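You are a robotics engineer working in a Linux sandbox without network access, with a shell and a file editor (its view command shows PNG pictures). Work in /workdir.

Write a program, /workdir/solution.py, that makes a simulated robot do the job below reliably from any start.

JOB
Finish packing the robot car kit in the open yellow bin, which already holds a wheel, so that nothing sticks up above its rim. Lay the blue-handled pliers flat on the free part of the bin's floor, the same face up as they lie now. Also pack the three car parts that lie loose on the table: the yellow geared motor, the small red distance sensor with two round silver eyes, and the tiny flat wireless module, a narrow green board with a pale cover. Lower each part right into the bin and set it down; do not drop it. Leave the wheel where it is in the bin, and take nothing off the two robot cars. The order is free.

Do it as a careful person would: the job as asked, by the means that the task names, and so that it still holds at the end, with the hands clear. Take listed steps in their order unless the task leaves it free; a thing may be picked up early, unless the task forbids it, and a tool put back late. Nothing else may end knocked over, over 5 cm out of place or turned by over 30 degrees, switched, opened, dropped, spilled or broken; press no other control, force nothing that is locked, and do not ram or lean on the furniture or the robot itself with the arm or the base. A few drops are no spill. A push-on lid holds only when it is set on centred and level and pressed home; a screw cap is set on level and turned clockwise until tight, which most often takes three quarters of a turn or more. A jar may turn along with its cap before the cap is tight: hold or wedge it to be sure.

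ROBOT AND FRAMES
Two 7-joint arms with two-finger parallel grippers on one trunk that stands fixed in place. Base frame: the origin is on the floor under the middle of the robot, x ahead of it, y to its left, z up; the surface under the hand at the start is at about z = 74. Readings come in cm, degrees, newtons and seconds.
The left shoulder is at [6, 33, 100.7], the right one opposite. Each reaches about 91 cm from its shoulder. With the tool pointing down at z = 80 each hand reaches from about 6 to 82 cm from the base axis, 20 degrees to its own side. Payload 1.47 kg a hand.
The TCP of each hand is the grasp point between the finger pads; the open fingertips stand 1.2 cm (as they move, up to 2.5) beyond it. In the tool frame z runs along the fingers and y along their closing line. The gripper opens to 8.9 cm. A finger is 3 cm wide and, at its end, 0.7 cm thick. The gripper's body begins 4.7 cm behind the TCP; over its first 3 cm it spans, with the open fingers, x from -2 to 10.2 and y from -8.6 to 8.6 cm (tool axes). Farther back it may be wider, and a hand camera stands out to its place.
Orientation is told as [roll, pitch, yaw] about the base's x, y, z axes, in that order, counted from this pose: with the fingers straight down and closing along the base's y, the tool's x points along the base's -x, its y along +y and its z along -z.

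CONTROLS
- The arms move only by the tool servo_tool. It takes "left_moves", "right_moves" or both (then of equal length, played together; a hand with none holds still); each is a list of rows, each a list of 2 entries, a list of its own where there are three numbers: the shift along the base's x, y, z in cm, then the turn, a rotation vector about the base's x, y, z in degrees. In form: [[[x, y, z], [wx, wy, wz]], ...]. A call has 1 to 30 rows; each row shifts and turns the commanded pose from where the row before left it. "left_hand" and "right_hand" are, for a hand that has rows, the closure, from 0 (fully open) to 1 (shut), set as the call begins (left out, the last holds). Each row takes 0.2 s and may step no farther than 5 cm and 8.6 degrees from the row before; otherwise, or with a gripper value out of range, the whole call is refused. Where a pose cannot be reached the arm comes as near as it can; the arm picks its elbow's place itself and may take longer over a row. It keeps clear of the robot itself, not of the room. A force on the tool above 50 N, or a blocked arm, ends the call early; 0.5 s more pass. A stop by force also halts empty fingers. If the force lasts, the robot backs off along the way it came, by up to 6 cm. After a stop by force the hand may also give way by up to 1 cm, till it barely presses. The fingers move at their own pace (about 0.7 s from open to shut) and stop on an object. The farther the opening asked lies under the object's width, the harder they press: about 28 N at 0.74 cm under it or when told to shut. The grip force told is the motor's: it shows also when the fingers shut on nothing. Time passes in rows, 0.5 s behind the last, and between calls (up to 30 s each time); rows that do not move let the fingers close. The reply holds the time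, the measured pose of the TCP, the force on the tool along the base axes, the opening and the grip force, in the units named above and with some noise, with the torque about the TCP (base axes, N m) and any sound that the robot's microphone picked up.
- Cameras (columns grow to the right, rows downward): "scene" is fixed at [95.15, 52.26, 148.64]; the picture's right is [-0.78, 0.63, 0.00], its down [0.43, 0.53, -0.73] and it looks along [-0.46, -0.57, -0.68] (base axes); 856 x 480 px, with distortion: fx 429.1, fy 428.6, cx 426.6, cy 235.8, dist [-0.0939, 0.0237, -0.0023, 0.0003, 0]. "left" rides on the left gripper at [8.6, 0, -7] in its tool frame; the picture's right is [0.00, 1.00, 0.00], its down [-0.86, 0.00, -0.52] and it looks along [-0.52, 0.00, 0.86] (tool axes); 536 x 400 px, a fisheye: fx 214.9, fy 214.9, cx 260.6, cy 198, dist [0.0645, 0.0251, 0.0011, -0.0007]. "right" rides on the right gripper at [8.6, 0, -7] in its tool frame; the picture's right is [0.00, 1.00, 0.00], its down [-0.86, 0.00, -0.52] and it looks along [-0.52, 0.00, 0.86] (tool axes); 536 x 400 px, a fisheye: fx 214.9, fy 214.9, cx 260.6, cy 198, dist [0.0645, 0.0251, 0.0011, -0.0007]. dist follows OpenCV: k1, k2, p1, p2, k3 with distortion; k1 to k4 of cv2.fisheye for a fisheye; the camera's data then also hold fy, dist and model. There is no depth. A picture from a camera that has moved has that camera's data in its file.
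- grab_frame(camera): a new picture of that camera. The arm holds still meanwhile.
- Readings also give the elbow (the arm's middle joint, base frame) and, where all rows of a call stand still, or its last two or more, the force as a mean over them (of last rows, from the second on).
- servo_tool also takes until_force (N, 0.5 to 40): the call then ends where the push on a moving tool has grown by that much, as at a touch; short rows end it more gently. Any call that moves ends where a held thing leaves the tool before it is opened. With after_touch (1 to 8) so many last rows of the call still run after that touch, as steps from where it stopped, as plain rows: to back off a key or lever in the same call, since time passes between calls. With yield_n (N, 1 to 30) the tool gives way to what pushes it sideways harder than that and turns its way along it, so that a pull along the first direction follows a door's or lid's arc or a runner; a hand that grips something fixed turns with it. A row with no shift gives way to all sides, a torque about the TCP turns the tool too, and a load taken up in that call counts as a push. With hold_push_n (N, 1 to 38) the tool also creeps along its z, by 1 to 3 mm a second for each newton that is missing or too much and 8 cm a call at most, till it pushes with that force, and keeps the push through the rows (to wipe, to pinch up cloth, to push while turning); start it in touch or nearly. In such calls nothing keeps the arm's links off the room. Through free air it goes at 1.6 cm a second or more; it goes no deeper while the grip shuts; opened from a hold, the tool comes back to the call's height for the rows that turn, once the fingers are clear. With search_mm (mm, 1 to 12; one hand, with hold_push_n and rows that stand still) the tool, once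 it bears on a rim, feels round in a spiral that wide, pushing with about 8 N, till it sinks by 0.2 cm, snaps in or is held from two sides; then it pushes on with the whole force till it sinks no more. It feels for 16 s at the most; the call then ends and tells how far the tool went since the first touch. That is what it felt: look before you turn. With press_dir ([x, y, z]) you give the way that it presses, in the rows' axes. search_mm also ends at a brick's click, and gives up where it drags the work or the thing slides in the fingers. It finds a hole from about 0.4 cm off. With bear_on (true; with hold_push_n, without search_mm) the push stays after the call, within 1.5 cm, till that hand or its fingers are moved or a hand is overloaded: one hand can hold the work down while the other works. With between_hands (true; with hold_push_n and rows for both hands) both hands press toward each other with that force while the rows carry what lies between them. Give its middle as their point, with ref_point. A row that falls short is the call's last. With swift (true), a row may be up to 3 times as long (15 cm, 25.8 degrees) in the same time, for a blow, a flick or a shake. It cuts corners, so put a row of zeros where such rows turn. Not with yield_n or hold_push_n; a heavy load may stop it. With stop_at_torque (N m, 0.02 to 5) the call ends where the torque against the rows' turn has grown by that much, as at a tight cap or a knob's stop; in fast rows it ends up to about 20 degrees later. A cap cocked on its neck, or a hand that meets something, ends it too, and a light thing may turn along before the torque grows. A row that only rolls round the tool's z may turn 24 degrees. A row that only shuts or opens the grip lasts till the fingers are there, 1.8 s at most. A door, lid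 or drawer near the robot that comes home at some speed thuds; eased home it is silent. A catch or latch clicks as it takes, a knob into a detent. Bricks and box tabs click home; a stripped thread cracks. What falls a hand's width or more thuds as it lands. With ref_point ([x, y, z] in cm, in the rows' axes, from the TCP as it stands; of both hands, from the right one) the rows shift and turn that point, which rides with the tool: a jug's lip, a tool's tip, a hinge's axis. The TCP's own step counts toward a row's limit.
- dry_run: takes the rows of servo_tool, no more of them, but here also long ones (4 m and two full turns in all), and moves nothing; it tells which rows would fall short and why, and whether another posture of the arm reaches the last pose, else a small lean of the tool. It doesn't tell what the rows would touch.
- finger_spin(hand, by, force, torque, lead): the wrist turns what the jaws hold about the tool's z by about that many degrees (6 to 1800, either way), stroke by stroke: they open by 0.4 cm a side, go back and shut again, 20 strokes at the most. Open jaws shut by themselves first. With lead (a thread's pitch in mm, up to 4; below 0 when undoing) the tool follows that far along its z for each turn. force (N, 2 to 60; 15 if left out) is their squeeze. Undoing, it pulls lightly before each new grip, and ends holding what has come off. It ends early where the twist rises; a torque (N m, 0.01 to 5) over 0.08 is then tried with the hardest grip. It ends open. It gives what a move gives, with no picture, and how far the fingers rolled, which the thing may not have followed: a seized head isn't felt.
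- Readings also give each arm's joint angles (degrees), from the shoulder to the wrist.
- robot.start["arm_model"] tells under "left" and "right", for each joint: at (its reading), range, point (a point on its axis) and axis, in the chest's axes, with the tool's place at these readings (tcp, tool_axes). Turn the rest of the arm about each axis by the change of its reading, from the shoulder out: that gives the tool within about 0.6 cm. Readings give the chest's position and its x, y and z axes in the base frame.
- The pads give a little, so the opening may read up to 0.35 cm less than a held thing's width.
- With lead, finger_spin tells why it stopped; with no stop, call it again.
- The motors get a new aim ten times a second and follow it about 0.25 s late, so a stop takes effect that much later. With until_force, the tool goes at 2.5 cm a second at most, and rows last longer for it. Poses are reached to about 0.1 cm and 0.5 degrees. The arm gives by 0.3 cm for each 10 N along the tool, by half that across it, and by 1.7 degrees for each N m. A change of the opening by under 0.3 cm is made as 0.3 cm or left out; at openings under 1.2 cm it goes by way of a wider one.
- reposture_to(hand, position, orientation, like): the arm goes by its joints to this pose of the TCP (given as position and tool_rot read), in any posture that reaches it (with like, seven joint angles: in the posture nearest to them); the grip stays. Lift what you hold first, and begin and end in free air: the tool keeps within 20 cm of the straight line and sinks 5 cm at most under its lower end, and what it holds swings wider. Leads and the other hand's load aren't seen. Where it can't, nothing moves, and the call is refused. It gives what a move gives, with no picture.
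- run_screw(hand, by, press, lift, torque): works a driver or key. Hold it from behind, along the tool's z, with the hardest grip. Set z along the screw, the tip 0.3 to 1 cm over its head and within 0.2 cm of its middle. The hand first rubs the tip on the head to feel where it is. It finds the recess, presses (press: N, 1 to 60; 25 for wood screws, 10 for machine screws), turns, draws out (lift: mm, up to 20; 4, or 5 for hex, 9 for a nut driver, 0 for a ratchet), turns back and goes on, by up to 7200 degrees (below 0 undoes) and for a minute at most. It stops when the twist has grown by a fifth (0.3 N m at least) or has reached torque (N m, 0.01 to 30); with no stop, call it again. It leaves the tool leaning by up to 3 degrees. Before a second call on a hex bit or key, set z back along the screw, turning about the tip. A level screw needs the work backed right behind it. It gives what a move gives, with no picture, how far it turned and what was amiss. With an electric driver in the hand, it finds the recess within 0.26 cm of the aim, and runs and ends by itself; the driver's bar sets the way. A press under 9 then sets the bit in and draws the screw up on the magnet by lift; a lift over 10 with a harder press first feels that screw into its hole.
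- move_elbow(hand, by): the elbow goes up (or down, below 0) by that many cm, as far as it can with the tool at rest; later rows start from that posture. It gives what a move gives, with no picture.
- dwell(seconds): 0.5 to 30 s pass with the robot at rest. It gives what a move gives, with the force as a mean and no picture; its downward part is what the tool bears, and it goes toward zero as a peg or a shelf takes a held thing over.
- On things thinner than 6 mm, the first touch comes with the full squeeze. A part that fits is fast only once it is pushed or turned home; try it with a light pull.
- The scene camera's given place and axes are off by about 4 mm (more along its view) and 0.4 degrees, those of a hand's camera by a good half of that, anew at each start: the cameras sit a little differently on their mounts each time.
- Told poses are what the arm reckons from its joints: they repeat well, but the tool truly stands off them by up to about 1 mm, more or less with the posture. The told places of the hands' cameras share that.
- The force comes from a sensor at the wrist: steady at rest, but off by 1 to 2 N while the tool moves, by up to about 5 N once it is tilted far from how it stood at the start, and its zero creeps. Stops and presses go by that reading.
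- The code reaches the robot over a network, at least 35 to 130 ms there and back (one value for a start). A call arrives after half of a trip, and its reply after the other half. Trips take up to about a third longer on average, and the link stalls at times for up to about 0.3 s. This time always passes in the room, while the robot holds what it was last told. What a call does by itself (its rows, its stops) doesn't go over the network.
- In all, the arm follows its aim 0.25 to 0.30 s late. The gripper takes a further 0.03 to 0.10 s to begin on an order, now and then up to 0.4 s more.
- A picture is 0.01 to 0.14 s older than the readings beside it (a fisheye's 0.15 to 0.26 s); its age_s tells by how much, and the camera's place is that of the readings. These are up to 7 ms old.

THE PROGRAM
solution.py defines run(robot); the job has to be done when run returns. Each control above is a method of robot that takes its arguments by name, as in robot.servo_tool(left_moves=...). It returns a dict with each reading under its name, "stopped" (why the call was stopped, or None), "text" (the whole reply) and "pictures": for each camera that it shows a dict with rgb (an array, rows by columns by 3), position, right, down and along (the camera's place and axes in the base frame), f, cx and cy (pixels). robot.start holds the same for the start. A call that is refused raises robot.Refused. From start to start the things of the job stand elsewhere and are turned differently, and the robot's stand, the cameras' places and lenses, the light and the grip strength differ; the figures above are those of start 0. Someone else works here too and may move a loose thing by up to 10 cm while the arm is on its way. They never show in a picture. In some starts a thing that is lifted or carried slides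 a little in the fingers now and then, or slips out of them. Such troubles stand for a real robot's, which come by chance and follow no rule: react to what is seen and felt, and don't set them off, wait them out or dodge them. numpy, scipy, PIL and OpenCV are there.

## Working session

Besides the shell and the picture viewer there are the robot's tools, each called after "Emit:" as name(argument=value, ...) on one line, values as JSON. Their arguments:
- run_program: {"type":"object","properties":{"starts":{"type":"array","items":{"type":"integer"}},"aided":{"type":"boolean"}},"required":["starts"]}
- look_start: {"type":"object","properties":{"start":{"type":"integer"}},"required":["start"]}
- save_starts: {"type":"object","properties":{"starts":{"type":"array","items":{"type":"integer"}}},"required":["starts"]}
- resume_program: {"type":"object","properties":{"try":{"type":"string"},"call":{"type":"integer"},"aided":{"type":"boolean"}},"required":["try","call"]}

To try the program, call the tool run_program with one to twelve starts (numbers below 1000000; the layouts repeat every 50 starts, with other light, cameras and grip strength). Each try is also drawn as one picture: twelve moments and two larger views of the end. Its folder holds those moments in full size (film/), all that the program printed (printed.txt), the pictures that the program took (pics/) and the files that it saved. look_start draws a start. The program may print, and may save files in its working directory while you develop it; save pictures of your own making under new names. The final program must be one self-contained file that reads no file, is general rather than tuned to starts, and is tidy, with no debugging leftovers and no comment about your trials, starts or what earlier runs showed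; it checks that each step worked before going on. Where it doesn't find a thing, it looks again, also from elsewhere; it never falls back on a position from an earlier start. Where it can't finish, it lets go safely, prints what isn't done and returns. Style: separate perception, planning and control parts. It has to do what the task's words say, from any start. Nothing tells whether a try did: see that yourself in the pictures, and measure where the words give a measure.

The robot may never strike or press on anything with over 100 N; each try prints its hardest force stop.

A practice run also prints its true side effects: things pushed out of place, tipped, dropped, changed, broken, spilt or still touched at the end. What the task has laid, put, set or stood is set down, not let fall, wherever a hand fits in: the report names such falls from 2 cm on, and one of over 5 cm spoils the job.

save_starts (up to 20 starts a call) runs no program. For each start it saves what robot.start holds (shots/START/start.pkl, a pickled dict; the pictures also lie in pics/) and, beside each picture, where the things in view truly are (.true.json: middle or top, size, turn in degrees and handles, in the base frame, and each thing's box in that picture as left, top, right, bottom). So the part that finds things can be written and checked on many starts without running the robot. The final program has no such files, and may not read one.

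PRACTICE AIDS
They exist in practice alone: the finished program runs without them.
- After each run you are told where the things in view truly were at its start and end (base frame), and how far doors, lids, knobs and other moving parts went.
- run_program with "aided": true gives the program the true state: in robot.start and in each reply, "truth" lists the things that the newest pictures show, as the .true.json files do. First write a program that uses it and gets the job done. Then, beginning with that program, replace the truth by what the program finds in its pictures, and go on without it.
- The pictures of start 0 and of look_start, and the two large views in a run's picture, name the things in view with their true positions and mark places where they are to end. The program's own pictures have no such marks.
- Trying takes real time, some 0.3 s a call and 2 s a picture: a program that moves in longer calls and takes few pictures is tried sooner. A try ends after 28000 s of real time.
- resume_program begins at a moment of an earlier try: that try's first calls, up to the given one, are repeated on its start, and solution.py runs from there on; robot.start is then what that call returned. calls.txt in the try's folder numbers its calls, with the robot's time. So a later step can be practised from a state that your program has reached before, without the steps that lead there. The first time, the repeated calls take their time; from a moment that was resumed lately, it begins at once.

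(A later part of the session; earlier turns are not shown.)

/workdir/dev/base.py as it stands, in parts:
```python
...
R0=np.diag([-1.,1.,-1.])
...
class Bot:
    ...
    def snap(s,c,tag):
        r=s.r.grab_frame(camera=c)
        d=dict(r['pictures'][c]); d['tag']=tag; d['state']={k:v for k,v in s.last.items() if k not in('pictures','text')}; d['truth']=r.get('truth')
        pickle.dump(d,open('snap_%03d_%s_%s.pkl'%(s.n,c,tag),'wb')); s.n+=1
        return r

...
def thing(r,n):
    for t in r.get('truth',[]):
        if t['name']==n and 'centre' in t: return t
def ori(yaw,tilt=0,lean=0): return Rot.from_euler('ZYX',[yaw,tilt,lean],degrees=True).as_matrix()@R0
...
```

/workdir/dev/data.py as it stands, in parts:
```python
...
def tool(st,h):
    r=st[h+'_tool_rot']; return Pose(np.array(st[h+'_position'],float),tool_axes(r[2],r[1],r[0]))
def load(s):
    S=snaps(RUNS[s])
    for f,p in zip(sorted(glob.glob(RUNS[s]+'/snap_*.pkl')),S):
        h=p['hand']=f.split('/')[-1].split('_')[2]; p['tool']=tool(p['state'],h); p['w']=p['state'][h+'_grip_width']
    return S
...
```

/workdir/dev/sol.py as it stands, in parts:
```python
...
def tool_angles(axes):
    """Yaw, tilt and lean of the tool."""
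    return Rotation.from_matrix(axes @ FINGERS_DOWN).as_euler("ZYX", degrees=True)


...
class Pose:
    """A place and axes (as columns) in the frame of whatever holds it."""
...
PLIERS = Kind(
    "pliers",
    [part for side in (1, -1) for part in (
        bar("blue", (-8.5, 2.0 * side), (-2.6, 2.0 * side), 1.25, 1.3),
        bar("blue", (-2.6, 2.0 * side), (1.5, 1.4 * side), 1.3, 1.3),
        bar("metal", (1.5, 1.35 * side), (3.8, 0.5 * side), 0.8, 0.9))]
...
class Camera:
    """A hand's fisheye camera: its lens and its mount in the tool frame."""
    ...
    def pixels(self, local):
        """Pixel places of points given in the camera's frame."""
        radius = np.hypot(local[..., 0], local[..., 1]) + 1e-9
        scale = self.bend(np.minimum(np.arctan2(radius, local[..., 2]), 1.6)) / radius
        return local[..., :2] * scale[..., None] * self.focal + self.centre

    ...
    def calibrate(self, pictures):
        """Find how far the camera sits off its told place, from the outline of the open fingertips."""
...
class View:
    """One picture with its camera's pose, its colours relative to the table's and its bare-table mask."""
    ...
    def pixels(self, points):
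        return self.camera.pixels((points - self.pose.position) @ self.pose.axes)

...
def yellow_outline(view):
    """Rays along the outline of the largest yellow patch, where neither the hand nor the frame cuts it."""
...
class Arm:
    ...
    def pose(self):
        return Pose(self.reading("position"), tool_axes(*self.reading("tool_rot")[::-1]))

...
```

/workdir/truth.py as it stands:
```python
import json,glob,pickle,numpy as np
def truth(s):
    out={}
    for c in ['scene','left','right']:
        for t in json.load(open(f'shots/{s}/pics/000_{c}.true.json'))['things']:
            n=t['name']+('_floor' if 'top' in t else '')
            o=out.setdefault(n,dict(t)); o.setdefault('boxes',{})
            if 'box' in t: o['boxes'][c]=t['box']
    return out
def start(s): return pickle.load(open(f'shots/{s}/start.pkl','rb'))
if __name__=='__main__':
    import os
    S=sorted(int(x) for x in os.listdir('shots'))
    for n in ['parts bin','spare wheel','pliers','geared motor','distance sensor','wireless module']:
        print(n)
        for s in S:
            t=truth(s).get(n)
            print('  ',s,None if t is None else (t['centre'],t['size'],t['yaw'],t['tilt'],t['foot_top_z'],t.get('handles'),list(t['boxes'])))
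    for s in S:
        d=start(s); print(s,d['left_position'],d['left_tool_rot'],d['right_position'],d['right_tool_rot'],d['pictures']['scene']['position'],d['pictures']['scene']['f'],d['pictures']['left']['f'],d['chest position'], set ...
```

```bash
cd /workdir && cat src/g_plan.py dev/hooks.py try.sh build.sh
```

```text
# ======================================================================================================
# Planning
# ======================================================================================================

SAFE_Z = TABLE_Z + 26.0
STAND_OFF = 7.0
TIP_GAP = 0.1
LAST_DESCENT = 0.6
RELEASE_PLAY = 0.6
ARM_RADIUS = 6.0
REGRASP_COST = 2.0
STACK_HEIGHT = 3.0


def lowest(pose, points):
    return pose.apply(points)[:, 2].min()


def at_height(pose, points, height):
    """The pose raised or lowered so that the lowest of the points is at that height."""
    return pose.shifted(UP * (height - lowest(pose, points)))


def blend(start, end, spacing, swing=8.0, yaw_change=None):
    """Poses from start (left out) to end along a straight line, with the tool's angles changing evenly."""
    first, last = tool_angles(start.axes), tool_angles(end.axes)
    change = wrap(last - first)
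    if yaw_change is not None:
        change[0] += 360 * np.round((yaw_change - change[0]) / 360)
    count = int(np.ceil(max(np.linalg.norm(end.position - start.position) / spacing, np.abs(change).sum() / swing, 1)))
    return [Pose(start.position + share * (end.position - start.position), tool_axes(*(first + share * change)))
            for share in np.arange(1, count + 1) / count]


def clearance(obstacles, poses, points):
    return float(obstacles(np.array([pose.apply(points) for pose in poses])).min())


def reaches(kinematics, obstacles, pose):
    """Whether the arm gets to the pose with its forearm clear of everything."""
    joints = kinematics.solve(pose)
    if joints is None:
        return False
    links = polyline(kinematics.forward(joints)[1][3:], 4.0)
    return links[:, 2].min() > TABLE_Z + ARM_RADIUS + 1 and obstacles(links).min() > ARM_RADIUS


def yaw_between(kinematics, start, joints, end):
    """The turn about the vertical that takes the tool to the end pose within the last joint's range."""
    target = kinematics.solve(end)
    if target is None:
        return None
    path = [kinematics.forward(step)[0] for step in np.linspace(joints, target, 12)]
    return float(wrap(np.diff([tool_angles(pose.axes)[0] for pose in [start] + path])).sum())


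def way_up(kinematics, obstacles, pose, points, height):
    """A pose at that height which a straight, clear line from the given pose leads to, or None."""
    top = at_height(pose, points, max(height, lowest(pose, points)))
    home = heading(bearing(kinematics.shoulder - pose.position))
    back = -pose.axes[:, 2] * (top.position[2] - pose.position[2]) / max(-pose.axes[2, 2], 0.3) * [1, 1, 0]
    needed = min(clearance(obstacles, [pose], points) - 0.3, 1.5)
    for shift in (0 * home, 0.5 * back, 5 * home, back, 10 * home, 16 * home, 24 * home):
        end = top.shifted(shift)
        if clearance(obstacles, blend(pose, end, 1.5), points) > needed and reaches(kinematics, obstacles, end):
            return end
    return None


def viewpoint(kinematics, mount, place, tilts):
    """A tool pose with the camera at the place, or as near to it as the arm reaches."""
    outward = bearing(place - kinematics.shoulder)
    for pull, tilt in itertools.product((0, 3, 6, 9, 12, -4, -8), tilts):
        axes = tool_axes(outward + 180, tilt)
        pose = Pose(place - pull * heading(outward) - axes @ mount.position, axes)
        if kinematics.solve(pose.shifted(heading(outward))) is not None and kinematics.solve(pose) is not None:
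            return pose
    return None


@dataclass
class Grasp:
    """A way to pinch a thing: at which site, from which side and how the tool is turned there."""
    kind: Kind
    site: Site
    flip: int
    skew: float
    tilt: float
    lean: float
    play: float

    @property
    def opening(self):
        skew = np.radians(abs(self.skew))
        return min(self.site.width / np.cos(skew) + 3.0 * np.tan(skew) + 2 * self.play, FULL_OPENING)

    def tool_pose(self, thing):
        """Fingertips just above the surface, with the low part of the pads about the site."""
        corners = thing.apply(self.kind.points(20.0))
        axes = tool_axes(bearing(thing.axes @ self.site.across) + 90 * self.flip + self.skew, self.tilt, self.lean)
        tip = tip_reach(self.site.width)
        pad = lattice(steps(-1.5, 1.5, 0.25), [0], steps(tip - 3, tip, 0.1)) @ axes.T
        middle = pad[pad[:, 2] - pad[:, 2].min() < np.ptp(corners[:, 2]) - 0.2].mean(0)
        tips = lattice([-1.5, 1.5], np.array([-1, 1]) * (self.opening / 2 + 0.7), [tip])
        return at_height(Pose(thing.apply(self.site.point) - middle, axes), tips, corners[:, 2].min() + TIP_GAP)

    def held(self, thing):
        """The thing's pose in the tool frame once the pads have squared it up."""
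        local = self.tool_pose(thing).inverse() @ thing
        point, across = local.apply(self.site.point), local.axes @ self.site.across
        if not self.site.round:
            axes = Rotation.align_vectors([[0, np.sign(across[1]), 0]], [across])[0].as_matrix() @ local.axes
            local = Pose(point - axes @ self.site.point, axes)
        return local.shifted([0, -point[1], 0])

    def approach(self, thing):
        """The tool's poses from the stand-off down to the grasp."""
        pose = self.tool_pose(thing)
        low = pose.shifted(UP * LAST_DESCENT)
        return [low.shifted(-pose.axes[:, 2] * back) for back in (STAND_OFF, 4.5, 2.5, 1.0, 0.0)] + [pose]

    def same_way(self, other):
        return self.site is other.site and self.flip == other.flip and abs(self.tilt - other.tilt) < 15

    def awkwardness(self):
        return (self.site.cost + (self.tilt / 25) ** 2 * 0.5 + abs(self.skew) / 20 + abs(self.lean) / 30
                + 0.6 * (1.0 - self.play) * (not self.site.round))


def grasp_choices(kind, thing):
    for site in kind.sites:
        if abs((thing.axes @ site.across)[2]) > 0.4:
            continue
        lengthwise = site.width > 3
        skews = (0,) if site.round else (0, -12, 12) if lengthwise else (0, -15, 15, -30, 30)
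        leans = (0,) if kind is MODULE or lengthwise else (0, -10, 10, -20, 20)
        plays = (0.55,) if site.round else (1.0, 0.5)
        for values in itertools.product((1, -1), skews, (0, -10, 10, -20, 20, -30, 30, 40, 50, 58), leans, plays):
            if not (values[1] and values[3]):
                yield Grasp(kind, site, *values)


def grasp_room(grasp, thing, obstacles):
    """The least clearance of the hand on its way down to the grasp."""
    poses = grasp.approach(thing)
    if lowest(poses[-1], BODY_POINTS) < TABLE_Z + 0.8:
        return 0.0
    return clearance(obstacles, poses, hand_points(round(grasp.opening, 1)))


def crowding(room):
    return 1.2 * max(0.0, 1.2 - room) ** 2 * 2 + 0.25 * max(0.0, 3.0 - room)


class FloorPlan:
    """Finds where in the bin, and with the hand turned how, a held thing can be set down from above."""
    CELL = 0.25
    LOW = np.array([-24.0, -28.0, 0.0])
    HIGH = np.array([24.0, 28.0, 14.0])

    def __init__(self, scene, kind):
        self.kind = kind
        axes = [steps(low, high, self.CELL) for low, high in zip(self.LOW, self.HIGH)]
        places = lattice(axes[0], axes[1], [0]).reshape(len(axes[0]), -1, 3)
        values = prism_distances(scene.prisms(places, kind), axes[2])
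        self.values, self.strides = values.ravel(), np.array(values.strides) // values.itemsize
        handy = (np.abs(places[..., 0]) < 4.0) & (places[..., 1] > -11) & (places[..., 1] < 3) & (values[..., 2] > 0.8)
        still_to_come = any(other is not kind and other not in scene.packed for other in KINDS)
        self.handy = ndimage.gaussian_filter(handy.astype(np.float32), 1.2 / self.CELL) * still_to_come
        self.shuffle = np.random.default_rng(0).permutation
        self.hand_spots = {}
        self.spots = lattice(steps(-6, 6, 0.25), steps(-10, 9, 0.5), [0])

    def cells(self, points):
        return np.round((points - self.LOW) / self.CELL).astype(int)

    def narrow(self, points, spots, room):
        """Those of the spots where points about the TCP stay clear, and by how much."""
        cells = self.shuffle(self.cells(points[points[:, 2] < self.HIGH[2]]) @ self.strides)
        shifts = np.round(spots / self.CELL).astype(int) @ self.strides
        for group in np.split(cells, [12, 48, 160]):
            if len(group) and len(spots):
                room = np.minimum(room, self.values[shifts[:, None] + group].min(1))
                spots, shifts, room = spots[room > 0.25], shifts[room > 0.25], room[room > 0.25]
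        return spots, room

    def room_for_hand(self, opening, tilt, lean, level):
        """For each yaw that fits at all: its rotation, the spots and the clearance at each."""
        key = (opening, tilt, lean, level)
        if key not in self.hand_spots:
            hand = hand_points(opening)
            points = at_height(Pose(np.zeros(3), tool_axes(0, tilt, lean)), hand, level).apply(hand)
            fits = [(rotation, *self.narrow(points @ rotation.T, self.spots, np.inf))
                    for rotation in map(turn, range(0, 360, 10))]
            self.hand_spots[key] = [fit for fit in fits if len(fit[1])]
        return self.hand_spots[key]

    def options(self, held, width, up, level=FLOOR_HEIGHT):
        """Tool poses at touch-down in the bin's frame with their costs, cheapest first."""
        thing, corners = held.apply(self.kind.points(0.9)), held.apply(self.kind.points(20.0))
        opening = round(min(width + RELEASE_PLAY, FULL_OPENING), 1)
        points, up = np.vstack([thing, hand_points(opening)]), held.axes @ up
        underside = corners - np.outer(corners @ up - (corners @ up).min(), up)
        bulk = 1.5 + 0.4 * np.ptp(self.kind.points(20.0)[:, 0])
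        found = []
        for tilt, lean in itertools.product(range(-20, 41, 5), range(-20, 21, 5)):
            pose = at_height(Pose(np.zeros(3), tool_axes(0, tilt, lean)), points, level)
            fall = pose.apply(underside)[:, 2].max() - level
            if fall > 1.5 or (pose.axes @ up)[2] < np.cos(np.radians(22)):
                continue
            for rotation, spots, room in self.room_for_hand(opening, tilt, lean, level):
                turned = Pose(np.zeros(3), rotation) @ pose
                spots, room = self.narrow(turned.apply(thing), spots, room)
                if len(spots):
                    cells = self.cells(spots[:, None] + turned.apply(thing[::5]))
                    costs = (5.0 * np.maximum(0, 0.85 - room) ** 2 + 0.25 * np.maximum(0, 1.5 - room) + 0.4 * fall ** 2
                             + bulk * self.handy[cells[..., 0], cells[..., 1]].mean(1))
                    found.append((float(costs.min()), turned.shifted(spots[np.argmin(costs)])))
        return sorted(found, key=lambda item: item[0])


def upward_axis(thing):
    """The thing's own axis that points most nearly up."""
    index = int(np.argmax(np.abs(thing.axes[2])))
    return np.eye(3)[index] * np.sign(thing.axes[2, index])


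def load_points(kind, held, opening):
    return np.vstack([hand_points(round(opening, 1)), held.apply(kind.points(0.9))])


def over_bin(pose, points):
    return at_height(pose, points, TABLE_Z + RIM_HEIGHT + 2.5)


def first_reachable(kinematics, obstacles, bin_pose, options, points):
    for cost, pose in options[:40]:
        if all(reaches(kinematics, obstacles, step) for step in (bin_pose @ pose, over_bin(bin_pose @ pose, points))):
            return cost, pose
    return np.inf, None


@dataclass
class Plan:
    """Which hand takes a thing and how; without a target in the bin it first brings it out into the open."""
    hand: str
    grasp: Grasp
    entry: Pose
    target: Pose
    level: float
    cost: float
    strain: float


def clear_grasps(kind, thing, obstacles, shunned):
    """Grasps that leave the hand room, with their costs, cheapest first."""
    queue = [(grasp.awkwardness() + 1.5 * sum(map(grasp.same_way, shunned)), number, False, grasp)
             for number, grasp in enumerate(grasp_choices(kind, thing))]
    heapq.heapify(queue)
    while queue:
        cost, number, checked, grasp = heapq.heappop(queue)
        if checked:
            yield cost, grasp
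            continue
        room = grasp_room(grasp, thing, obstacles)
        if room > 0.25:
            heapq.heappush(queue, (cost + crowding(room), number, True, grasp))


def plain_set_down(floor, thing):
    """The level in the bin (its floor, if there is room) and the cost of setting down from a plain grasp."""
    grasps = [grasp for grasp in grasp_choices(floor.kind, thing)
              if grasp.awkwardness() < 0.1 and grasp.tilt >= 0]
    for level in (FLOOR_HEIGHT, STACK_HEIGHT):
        costs = [cost for grasp in grasps
                 for cost, _ in floor.options(grasp.held(thing), grasp.site.width, upward_axis(thing), level)[:1]]
        if costs:
            return level, min(costs)
    return FLOOR_HEIGHT, 5.0


def plan_pick(scene, sighting, arms, last_hand, shunned=()):
    """The cheapest clear and reachable grasp, counting what it leaves for setting the thing down."""
    kind, thing = sighting.kind, sighting.pose
    obstacles, floor = scene.obstacle_field(kind), FloorPlan(scene, kind)
    level, plain_cost = plain_set_down(floor, thing)
    best, options = None, {}
    for cost, grasp in clear_grasps(kind, thing, obstacles, shunned):
        if best is not None and (cost + plain_cost - 0.9 >= best.cost or len(options) >= 60):
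            break
        key = (id(grasp.site), grasp.flip, grasp.tilt, grasp.lean)
        if key in options:
            continue
        poses, held = grasp.approach(thing), grasp.held(thing)
        for hand, kinematics in arms.items():
            outward = heading(bearing(thing.position - kinematics.shoulder))
            if not all(reaches(kinematics, obstacles, pose) for pose in (poses[-1].shifted(outward), poses[0])):
                continue
            entry = way_up(kinematics, obstacles, poses[0], hand_points(round(grasp.opening, 1)), SAFE_Z)
            if entry is None:
                continue
            if key not in options:
                options[key] = floor.options(held, grasp.site.width, upward_axis(thing), level)
            place_cost, target = first_reachable(kinematics, obstacles, scene.bin_pose, options[key],
                                                 load_points(kind, held, grasp.site.width))
            if place_cost > plain_cost + REGRASP_COST:
                place_cost, target = plain_cost + REGRASP_COST, None
            stretch = np.linalg.norm((thing.position - kinematics.shoulder)[:2])
            total = cost + place_cost + 0.005 * stretch + 0.05 * (hand != last_hand)
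            if best is None or total < best.cost:
                best = Plan(hand, grasp, entry, target, level, total, cost)
    return best


def open_place(scene, kinematics, tool, held, points):
    """A pose near by that sets the held thing down in the open, with the tool turned as it is."""
    obstacles, clutter = scene.obstacle_field(), scene.clutter
    thing = (tool @ held).position
    margin = ndimage.distance_transform_edt(clutter.table) * clutter.CELL
    room = np.minimum(obstacles.values[:, :, 12:].min(2) / 1.6, np.minimum(obstacles.values.min(2), margin))[::3, ::3].ravel()
    places = lattice(clutter.axes[0][::3], clutter.axes[1][::3], [thing[2]])
    stretch = np.linalg.norm((places - kinematics.shoulder)[:, :2], axis=1)
    costs = (np.maximum(0, 6.5 - room) ** 2 + 0.1 * np.linalg.norm(places - thing, axis=1)
             + 0.5 * np.maximum(0, stretch - 66) + 0.5 * np.maximum(0, 40 - stretch))
    for index in np.argsort(costs)[:300]:
        pose = at_height(tool.shifted(places[index] - thing), points, TABLE_Z)
        if room[index] > 3 and clearance(obstacles, [pose], points) > 1.5 and reaches(kinematics, obstacles, pose):
            return pose
    return None


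# ---------------- DEV HOOKS ----------------
import pickle as _pk, time as _tm
np.set_printoptions(precision=2, suppress=True, linewidth=170)
_T = {}
_N = [0]
_t0 = _tm.process_time()
def _log(self, *a):
    link = getattr(self, 'link', self)
    print('[%5.1f|%3.0f]' % (link.readings['t'], _tm.process_time() - _t0), *a)
def _true(kind):
    t = _T.get(kind.name)
    if t is None: return None
    x, y = t['centre'][:2]
    if kind is PLIERS:
        p = np.array([x, y, 0]) + 0.78 * heading(t['yaw'] + 90); x, y = p[:2]
    return Pose(np.array([x, y, t['centre'][2]]), turn(t['yaw'] + {MOTOR: 90, SENSOR: 3, MODULE: -14}.get(kind, 0)))
def _cmp(kind, pose):
    t = _true(kind)
    return '' if t is None else 'err %s %.0f tilt %s' % (pose.position - t.position, wrap(bearing(pose.axes[:, 0]) - bearing(t.axes[:, 0])), _T[kind.name]['tilt'])
def _picture(self):
    self.link.call("dwell", seconds=0.5)
    r = self.link.robot.grab_frame(camera=self.name)
    for t in r.get('truth') or []:
        if 'centre' in t: _T[t['name']] = t
    p = r['pictures'][self.name]
    _pk.dump(dict(p, hand=self.name, tool=(self.pose.position, self.pose.axes), w=self.opening, truth=r.get('truth'), stage=_STAGE[-1]), open('v%03d.pkl' % _N[0], 'wb')); _N[0] += 1
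    return p, self.pose, self.opening
Arm.picture = _picture
_STAGE = ['']
def _wrap(cls, name, after=None):
    f = getattr(cls, name)
    def g(self, *a, **k):
        _STAGE.append(name)
        try: r = f(self, *a, **k)
        finally: _STAGE.pop()
        if after:
            m = after(self, r, *a, **k)
            if m is not None: _log(self, name, m)
        return r
    setattr(cls, name, g)
def _plan(self, p, *a):
    g = p.grasp
    return '%s %s site %s flip %d skew %d tilt %d lean %d play %.1f strain %.2f cost %.2f lvl %.1f -> %s' % (g.kind.name[:6], p.hand, np.array(g.site.point[:2] + (g.site.width,)), g.flip, g.skew, g.tilt, g.lean, g.play, p.strain, p.cost, p.level, 'FETCH' if p.target is None else '%s %s' % (p.target.position[:2], tool_angles(p.target.axes)))
def _binerr(self):
    b = self.scene.bin_pose; t = _T.get('parts bin')
    return '%s %.1f %s' % (b.position[:2], bearing(b.axes[:, 0]), '' if t is None else 'true %s %s' % (t['centre'][:2], t['yaw']))
_wrap(Job, 'survey', lambda s, r: _binerr(s) + ' wheel %s ' % s.scene.wheel + ' | '.join('%s %.2f %s' % (k.name[:4], v.score, v.pose.position[:2]) for k, v in s.scene.loose.items()))
_wrap(Job, 'plan', _plan)
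_wrap(Job, 'search', lambda s, r, k: '%.2f %s' % (s.scene.loose[k].score, s.scene.loose[k].pose.position))
_wrap(Job, 'close_in', lambda s, r, arm, p: '#%d %.2f %s' % (_N[0] - 1, s.scene.loose[p.grasp.kind].score, _cmp(p.grasp.kind, r)))
_wrap(Job, 'pinch', lambda s, r, arm, *a: 'w %.2f held %s F %s' % (arm.opening, r.position, arm.reading('force')))
_wrap(Job, 'carry', lambda s, r, arm, *a: 'w %.2f q %s' % (arm.opening, arm.reading('joint angles').round()))
_wrap(Job, 'measure_bin', lambda s, r, *a: '#%d ' % (_N[0] - 1) + _binerr(s))
_wrap(Job, 'lower', lambda s, r, arm, *a, **k: '%s F %s T %s' % (r, arm.reading('force'), arm.reading('ft_torque')))
_wrap(Job, 'stow')
_wrap(Job, 'bring_out', lambda *a: '')
#!/bin/bash
cd /workdir; ./build.sh; cat dev/sol.py dev/hooks.py > solution.py; python3 -c "import solution"
#!/bin/bash
cd /workdir; export LC_ALL=C; cat src/[a-z]*_*.py > ${1:-dev/sol.py}
```

View /workdir/runs/011_start0/film.png

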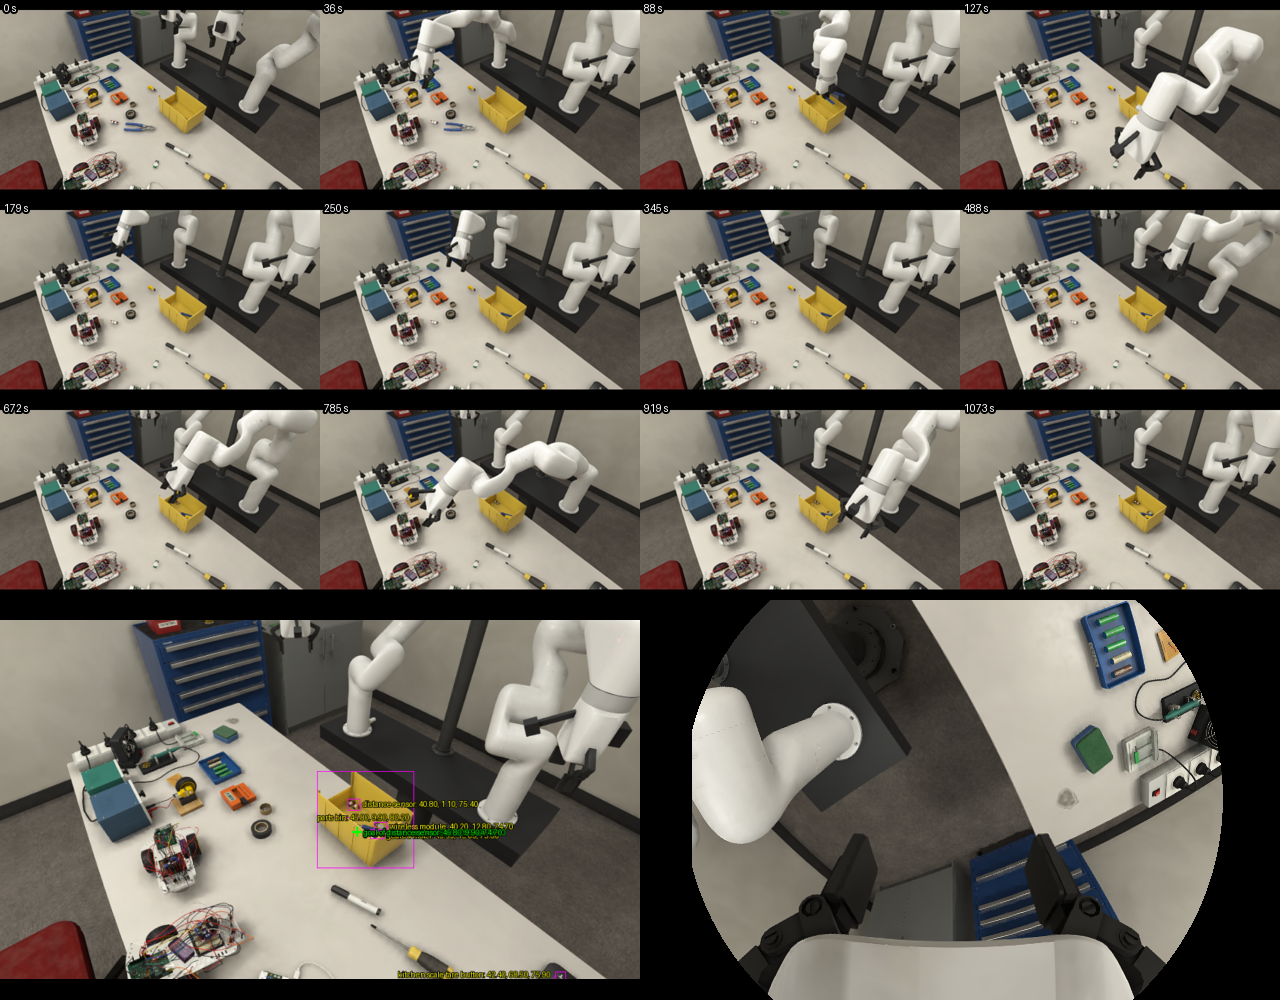

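```bash
cd /workdir && sed -n 40,75p runs/011_start0/calls.txt | cut -c1-260; cat dev/data.py; ls runs/011_start0/pics | head
```

```text
40 63.8 s servo_tool
41 65.7 s servo_tool
42 66.7 s dwell
43 66.8 s grab_frame
44 68.6 s servo_tool
45 72.2 s servo_tool
46 75.1 s servo_tool
47 75.9 s servo_tool
48 77.2 s servo_tool
49 78.2 s servo_tool
50 79.8 s servo_tool
51 81.5 s servo_tool
52 88.1 s servo_tool
53 88.9 s servo_tool
54 89.9 s dwell
55 90.0 s grab_frame
56 91.5 s servo_tool
57 93.3 s servo_tool
58 95.0 s servo_tool
59 96.6 s servo_tool
60 100.0 s reposture_to
61 101.1 s dwell
62 101.2 s grab_frame
63 102.9 s reposture_to
64 104.0 s dwell
65 104.0 s grab_frame
66 105.9 s reposture_to
67 107.0 s dwell
68 107.0 s grab_frame
69 108.2 s reposture_to
70 109.3 s dwell
71 109.3 s grab_frame
72 111.3 s reposture_to
73 112.3 s dwell
74 112.4 s grab_frame
75 114.1 s reposture_to
import sys; sys.path.insert(0,'/workdir/dev'); sys.path.insert(0,'/workdir')
import numpy as np, cv2, glob, pickle, time
from cam import snaps, tile
from truth import truth, start
import sol
from sol import *
RUNS={int(r.split('start')[1]):r for r in sorted(glob.glob('/workdir/runs/005_*')+glob.glob('/workdir/runs/010_*'))}
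RUNS=dict(sorted(RUNS.items()))
def tool(st,h):
    r=st[h+'_tool_rot']; return Pose(np.array(st[h+'_position'],float),tool_axes(r[2],r[1],r[0]))
def load(s):
    S=snaps(RUNS[s])
    for f,p in zip(sorted(glob.glob(RUNS[s]+'/snap_*.pkl')),S):
        h=p['hand']=f.split('/')[-1].split('_')[2]; p['tool']=tool(p['state'],h); p['w']=p['state'][h+'_grip_width']
    return S
def views(s,cal=True):
    S=load(s); st=start(s); C={}
    for h in('left','right'):
        C[h]=Camera(st['pictures'][h],tool(st,h))
        if cal: C[h].calibrate([p for p in S if p['hand']==h and p['tag']=='survey'])
    V=[]
    for p in S:
        v=View(C[p['hand']],p,p['tool'],p['w']); v.tag=p['tag']; v.rgb=p['rgb']; v.w=p['w']; V.append(v)
    for h in('left','right'):
        v=View(C[h],st['pictures'][h],tool(st,h),8.9); v.tag='start'; v.rgb=st['pictures'][h]['rgb']; V.append(v)
    return V
def over(v):
    im=v.rgb[...,::-1].copy(); im[v.bare]=(im[v.bare]*[.6,1,.6]).astype('u1'); im[~v.visible]//=3; return im
def truepose(t):
    n=t['name']; x,y=t['centre'][:2]
    if n=='pliers':
        p=np.array([x,y,0])+0.78*heading(t['yaw']+90); return PLIERS.resting(p[0],p[1],t['yaw'],0)
    if n=='geared motor': return MOTOR.resting(x,y,t['yaw']+90,0)
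    if n=='distance sensor': return SENSOR.resting(x,y,t['yaw']+3,17)
    return MODULE.resting(x,y,t['yaw']-14,0)
def show(M,v,pose,R=40,z=3,txt=''):
    c=v.pixels(pose.position); g=M.outline((pose.position-v.pose.position)@pose.axes)
    A=np.array([[z,0,(R-c[0])*z],[0,z,(R-c[1])*z]])
    im=cv2.warpAffine(np.ascontiguousarray(v.rgb[...,::-1]),A,(2*R*z,2*R*z),flags=cv2.INTER_CUBIC)
    for q in v.pixels(pose.apply(g['rim'][::5])): cv2.circle(im,tuple(((q-c+R)*z).round().astype(int)),0,(255,0,255),-1)
    cv2.putText(im,txt,(2,12),0,.45,(0,0,255)); return im
000_left.json
000_left.png
000_right.json
000_right.png
000_scene.json
000_scene.png
005_left.json
005_left.png
008_left.json
008_left.png
```

```bash
cd /workdir && cat > dev/rv.py <<'EOF'
import sys; sys.path.insert(0,'/workdir/dev'); sys.path.insert(0,'/workdir')
import numpy as np, cv2, glob, pickle, time
from cam import tile
import sol
from sol import *
np.set_printoptions(precision=2, suppress=True, linewidth=170)
class Run:
    def __init__(s,name):
        s.dir=glob.glob('/workdir/runs/%s*'%name)[0]; s.files=sorted(glob.glob(s.dir+'/v*.pkl')); s.C={}
        P=[]
        for f in s.files[:14]:
            p=pickle.load(open(f,'rb'))
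            if p['stage']=='survey': P.append(p)
        for h in('left','right'):
            Q=[p for p in P if p['hand']==h]
            s.C[h]=Camera(Q[0],Pose(*Q[0]['tool'])); s.C[h].calibrate(Q)
            if hasattr(s.C[h],'balance'): s.C[h].balance([(p,Pose(*p['tool']),p['w']) for p in Q])
    def raw(s,i): return pickle.load(open(s.files[i],'rb'))
    def view(s,i):
        p=s.raw(i); v=View(s.C[p['hand']],p,Pose(*p['tool']),p['w']); v.rgb=p['rgb']; v.w=p['w']; v.stage=p['stage']
        v.truth={t['name']:t for t in p['truth'] or []}; return v
    def stages(s): return [(i,s.raw(i)['stage']) for i in range(len(s.files))]
def bgr(v): return np.ascontiguousarray(v.rgb[...,::-1])
def dots(im,v,pts,col=(255,0,255),z=1):
    for q in v.pixels(pts): cv2.circle(im,tuple((q*z).round().astype(int)),0,col,-1)
    return im
def save(ims,cols=2,name='a'):
    while len(ims)%cols: ims.append(ims[0]*0)
    cv2.imwrite('/workdir/pics/%s.png'%name,np.vstack([np.hstack(ims[i:i+cols]) for i in range(0,len(ims),cols)]))
EOF
python3 - <<'EOF'
import sys; sys.path.insert(0,'dev')
from rv import *
R=Run('011')
ims=[]
for i in (13,89,139,171):
    v=R.view(i); print(i,v.stage,v.tool.position,tool_angles(v.tool.axes),v.w)
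    for n,t in v.truth.items():
        if 'centre' in t and n in('pliers','geared motor','distance sensor','wireless module'): print('   ',n,t['centre'],t['yaw'],t['tilt'])
    im=bgr(v); r=yellow_outline(v); dots(im,v,v.pose.position+10*r); ims.append(im)
save(ims)
EOF
```

```text
13 stow [45.09 11.37 91.88] [80.   9.8 10.3] 1.35
    pliers [39.8, 9.1, 88.9] -70.0 6
    wireless module [76.0, 24.9, 74.3] 48.0 0
    geared motor [44.5, -20.7, 75.1] -172.0 0
    distance sensor [79.8, -9.9, 74.9] 125.0 17
89 stow [43.17 14.47 91.98] [-30.1  29.8  15. ] 1.83
    pliers [47.3, 12.0, 76.8] -81.0 154
    wireless module [76.0, 24.9, 74.3] 48.0 0
    geared motor [42.6, 15.5, 90.1] -128.0 13
    distance sensor [79.8, -9.9, 74.9] 125.0 17
139 stow [42.29 14.04 92.46] [ 0.4  9.7 20.2] 1.53
    pliers [47.3, 11.9, 76.8] -81.0 154
    wireless module [76.0, 24.9, 74.3] 48.0 0
    geared motor [43.5, 15.9, 75.3] 71.0 90
    distance sensor [42.2, 15.2, 89.8] -7.0 41
171 stow [42.5  13.36 91.69] [ 0.3  4.9 14.7] 1.59
    pliers [47.3, 11.9, 76.8] -81.0 154
    wireless module [42.5, 13.9, 89.5] 15.0 16
    geared motor [43.5, 16.0, 75.3] 71.0 90
    distance sensor [40.8, 1.1, 75.4] -78.0 172
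```

View /workdir/pics/a.png

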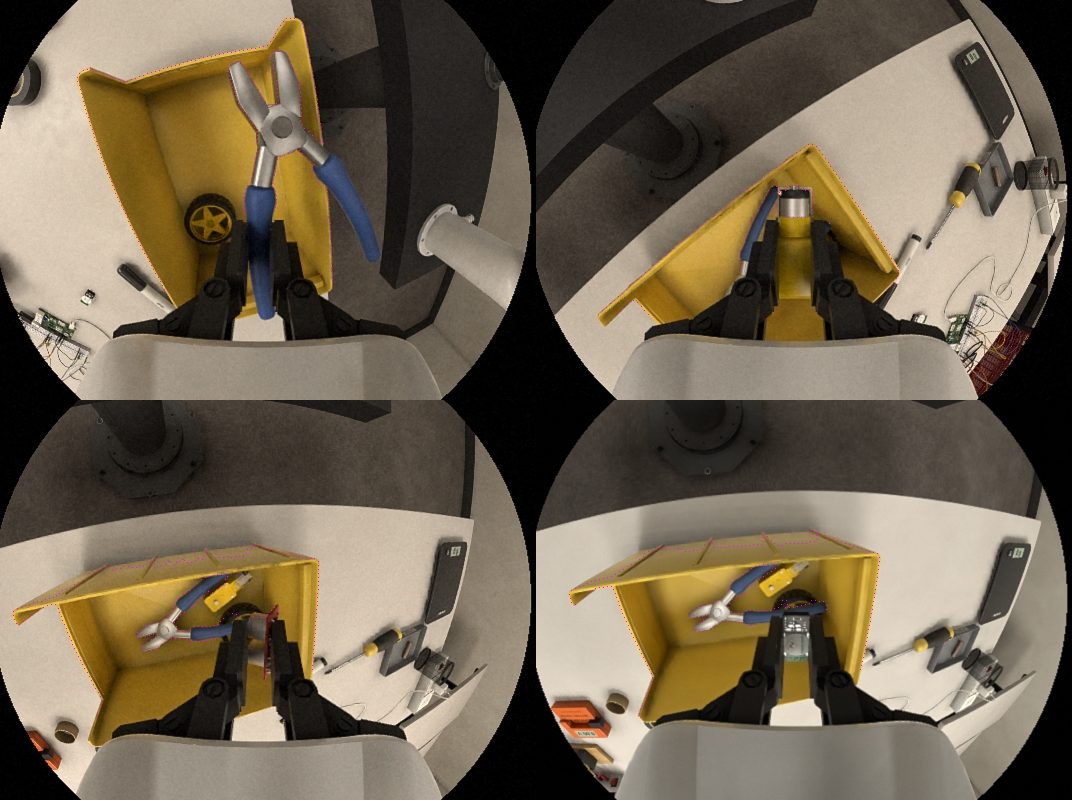

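```bash
cd /workdir; ls runs; ls dev
```

```text
002_start0
003_start0
004_start0
005_start1
005_start15
005_start2
005_start7
006_start7
007_start0
008_start0
009_start1
010_start0
010_start12
010_start13
010_start14
010_start16
010_start17
010_start18
010_start3
010_start4
010_start6
010_start8
011_start0
__pycache__
base.py
cam.py
data.py
fit.py
hooks.py
rv.py
sol.py
t_bin.py
t_find.py
t_plan.py
t_space.py
```

```bash
cd /workdir && python3 - <<'EOF'
import json,glob
for s in (0,1,2,3):
    f=sorted(glob.glob(f'shots/{s}/pics/*scene.true.json')+glob.glob(f'shots/{s}/*scene*.true.json'))
    d=json.load(open(f[0]))
    for t in (d if isinstance(d,list) else d.get('things',d)):
        if s==0 or 'plier' in t['name']: print(s,t)
EOF
```

```text
0 {'name': 'pliers', 'centre': [70.7, 2.8, 74.8], 'size': [17.3, 4.0, 1.6], 'yaw': 136.0, 'tilt': 1, 'foot_top_z': [73.8, 75.7], 'handles': [[73.1, -0.5, 74.7]], 'box': [331, 309, 415, 324]}
0 {'name': 'parts bin', 'top': [46.0, 10.0, 74.4], 'size': [13.6, 22.1], 'yaw': 0.0}
0 {'name': 'wireless module', 'centre': [76.0, 24.9, 74.3], 'size': [4.1, 2.5, 0.5], 'yaw': 48.0, 'tilt': 0, 'foot_top_z': [74.0, 74.5], 'box': [410, 401, 425, 424]}
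0 {'name': 'parts bin', 'centre': [46.0, 10.0, 80.2], 'size': [15.0, 23.5, 12.5], 'yaw': 0.0, 'tilt': 0, 'foot_top_z': [74.0, 86.5], 'handles': [[46.0, -1.5, 80.5]], 'box': [424, 203, 553, 332]}
0 {'name': 'geared motor', 'centre': [44.5, -20.7, 75.1], 'size': [1.8, 6.4, 2.2], 'yaw': -172.0, 'tilt': 0, 'foot_top_z': [74.0, 76.2], 'box': [395, 200, 417, 219]}
0 {'name': 'distance sensor', 'centre': [79.8, -9.9, 74.9], 'size': [4.5, 1.7, 2.1], 'yaw': 125.0, 'tilt': 17, 'foot_top_z': [73.5, 76.2], 'box': [295, 294, 317, 306]}
0 {'name': 'spare wheel', 'centre': [49.4, 15.5, 75.6], 'size': [6.6, 6.6, 2.5], 'yaw': -90.0, 'tilt': 0, 'foot_top_z': [74.4, 76.9]}
1 {'name': 'pliers', 'centre': [55.8, 16.2, 74.8], 'size': [17.3, 4.0, 1.6], 'yaw': 180.0, 'tilt': 1, 'foot_top_z': [73.8, 75.7], 'handles': [[59.8, 15.4, 74.7]], 'box': [430, 291, 504, 315]}
2 {'name': 'pliers', 'centre': [80.9, 5.7, 74.8], 'size': [17.3, 4.0, 1.6], 'yaw': -23.0, 'tilt': 1, 'foot_top_z': [73.8, 75.7], 'handles': [[77.5, 7.9, 74.7]], 'box': [473, 287, 551, 343]}
3 {'name': 'pliers', 'centre': [66.7, 7.2, 74.8], 'size': [17.3, 4.0, 1.6], 'yaw': -179.0, 'tilt': 1, 'foot_top_z': [73.8, 75.7], 'handles': [[70.8, 6.5, 74.7]], 'box': [324, 293, 410, 344]}
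```

```bash
cd /workdir && cat dev/base.py
```

```text
import numpy as np, cv2, pickle, os
from scipy.spatial.transform import Rotation as Rot
R0=np.diag([-1.,1.,-1.])
def rpy2R(rpy): return Rot.from_euler('xyz',rpy,degrees=True).as_matrix()@R0
def R2rpy(R): return Rot.from_matrix(R@R0.T).as_euler('xyz',degrees=True)
class Bot:
    def __init__(s,robot):
        s.r=robot; s.last=robot.start; s.n=0; s.log=[]
    def pose(s,h): return np.array(s.last[h+'_position'],float), rpy2R(s.last[h+'_tool_rot'])
    def rows(s,h,p,R,step=4.5,astep=8):
        p0,Ra=s.pose(h); d=np.array(p)-p0; w=Rot.from_matrix(R@Ra.T).as_rotvec(degrees=True)
        n=int(max(1,np.ceil(np.linalg.norm(d)/step),np.ceil(np.linalg.norm(w)/astep)))
        return [[(d/n).tolist(),(w/n).tolist()]]*n
    def move(s,h,p,rpy=None,R=None,grip=None,step=4.5,astep=8,**kw):
        if R is None: R=rpy2R(rpy) if rpy is not None else s.pose(h)[1]
        rows=s.rows(h,p,R,step,astep)
        while rows:
            a={h+'_moves':rows[:30]}; rows=rows[30:]
            if grip is not None: a[h+'_hand']=grip
            s.last=s.r.servo_tool(**a,**kw)
            if s.last['stopped']: break
        s.show(h,'move %s'%np.round(p,1))
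        return s.last
    def show(s,h,tag=''):
        l=s.last; print(tag,h,'t',l['t'],l[h+'_position'],l[h+'_tool_rot'],'F',l[h+'_force'],'w',l[h+'_grip_width'],l[h+'_grip_force'],'q',l[h+'_joint angles'],l['stopped'],list(l.get('pictures',{})))
    def grip(s,h,w,n=4):
        s.last=s.r.servo_tool(**{h+'_moves':[[[0,0,0],[0,0,0]]]*n,h+'_hand':float(np.clip(1-w/8.9,0,1))}); s.show(h,'grip %.1f'%w)
    def snap(s,c,tag):
        r=s.r.grab_frame(camera=c)
        d=dict(r['pictures'][c]); d['tag']=tag; d['state']={k:v for k,v in s.last.items() if k not in('pictures','text')}; d['truth']=r.get('truth')
        pickle.dump(d,open('snap_%03d_%s_%s.pkl'%(s.n,c,tag),'wb')); s.n+=1
        return r

class Chain:
    def __init__(s,start,h):
        m=start['arm_model'][h]; C=np.array(start['chest axes']).T; o=np.array(start['chest position'])
        s.at=np.radians(m['at']); s.lim=np.radians(m['range']); s.pt=np.array(m['point'])@C.T+o; s.ax=np.array(m['axis'])@C.T
        s.ax/=np.linalg.norm(s.ax,axis=1)[:,None]
        s.tcp=C@np.array(m['tcp'])+o; s.R=Rot.from_matrix(C@np.array(m['tool_axes']).T).as_matrix()
    def fk(s,q):
        M=np.eye(3); t=np.zeros(3); P=np.zeros((7,3)); A=np.zeros((7,3))
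        Rs=Rot.from_rotvec(s.ax*(q-s.at)[:,None]).as_matrix()
        for i in range(7):
            P[i]=M@s.pt[i]+t; A[i]=M@s.ax[i]; M=M@Rs[i]; t=P[i]-M@s.pt[i]
        return M@s.tcp+t, M@s.R, P, A
    def ik(s,p,R,q0=None):
        from scipy.optimize import least_squares
        d=np.array(p)-s.pt[0]; az=np.arctan2(d[1],d[0])*s.ax[0][2]
        best=None
        for q7 in ((-2,0,2) if q0 is None else (None,)):
            q=np.array([az,0.3*1,0,1.6,0,1.2,q7]) if q0 is None else np.array(q0)
            def f(q):
                a,B,_,_=s.fk(q); return np.r_[a-p,20*Rot.from_matrix(B@R.T).as_rotvec(),0.05*q[2]]
            r=least_squares(f,np.clip(q,s.lim[:,0]+.06,s.lim[:,1]-.06),bounds=(s.lim[:,0]+.05,s.lim[:,1]-.05),max_nfev=60)
            if best is None or r.cost<best.cost: best=r
        return best.x,np.linalg.norm(best.fun[:6])
def repo(b,h,p,rpy=None,R=None):
    if R is None: R=rpy2R(rpy)
    if not hasattr(b,'ch'): b.ch={k:Chain(b.r.start,k) for k in('left','right')}
    q,e=b.ch[h].ik(np.array(p,float),R)
    try:
        b.last=b.r.reposture_to(hand=h,position=[float(x) for x in p],orientation=R2rpy(R).tolist(),like=np.degrees(q).tolist())
        b.show(h,'repo %s want %s e %.2f'%(p,np.degrees(q).round(),e))
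    except b.r.Refused as x: print('REFUSED',p,rpy,np.degrees(q).round(),e,x)
Bot.repo=repo
def thing(r,n):
    for t in r.get('truth',[]):
        if t['name']==n and 'centre' in t: return t
def ori(yaw,tilt=0,lean=0): return Rot.from_euler('ZYX',[yaw,tilt,lean],degrees=True).as_matrix()@R0
def tipz(w): return 1.2+np.sqrt(5.5**2-(w/2-.9)**2)-4.2
def short(b,h,tag):
    l=b.last; print(tag,l[h+'_position'],'F',l[h+'_force'],'w',l[h+'_grip_width'],l[h+'_grip_force'],'T',l[h+'_ft_torque'],(l['stopped'] or '')[:18])
def tell(b,cam,*names):
    r=b.snap(cam,'t')
    for n in names:
        t=thing(r,n); print('   ',n,t and (t['centre'],t['yaw'],t['tilt']))
    return r
def touch(b,h,d=1.5,f=2,step=0.08):
    b.last=b.r.servo_tool(**{h+'_moves':[[[0,0,-step],[0,0,0]]]*int(d/step)},until_force=f); short(b,h,'touch')
```

```bash
cd /workdir && cat > solution.py <<'EOF'
import sys; sys.path.insert(0,'/workdir/dev')
from base import *
def run(robot):
    b=Bot(robot); h='right'
    p,R=b.pose(h); yaw,tilt,lean=Rot.from_matrix(R@R0.T).as_euler('ZYX',degrees=True); print(p,yaw,tilt,lean)
    def go(p,R,**k):
        rows=b.rows(h,p,R,**k); b.last=robot.servo_tool(right_moves=rows+[[[0,0,0],[0,0,0]]]*3)
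    def pic(tag):
        r=b.snap(h,tag); t=thing(r,'pliers'); print(tag,b.last['t'],t['centre'],t['yaw'],t['tilt'],b.last['right_grip_width'],b.last['right_ft_torque'])
    pic('lifted')
    p=p+[-5,0,12]; go(p,R); pic('up')
    b.last=robot.dwell(seconds=5); pic('wait')
    for d in (-10,0,10,20,30):
        go(p,ori(yaw,tilt,lean+d)); b.last=robot.dwell(seconds=1); pic('l%d'%d)
    go(p,ori(yaw,tilt,lean+20))
    go(p,ori(yaw+60,tilt,lean+20)); pic('y60')
    go(p,ori(yaw,tilt,lean+20)); pic('y0')
    for d in (10,0):
        go(p,ori(yaw,tilt,lean+d),astep=2); b.last=robot.dwell(seconds=5); pic('back%d'%d)
EOF
```

```text
(no output)
```

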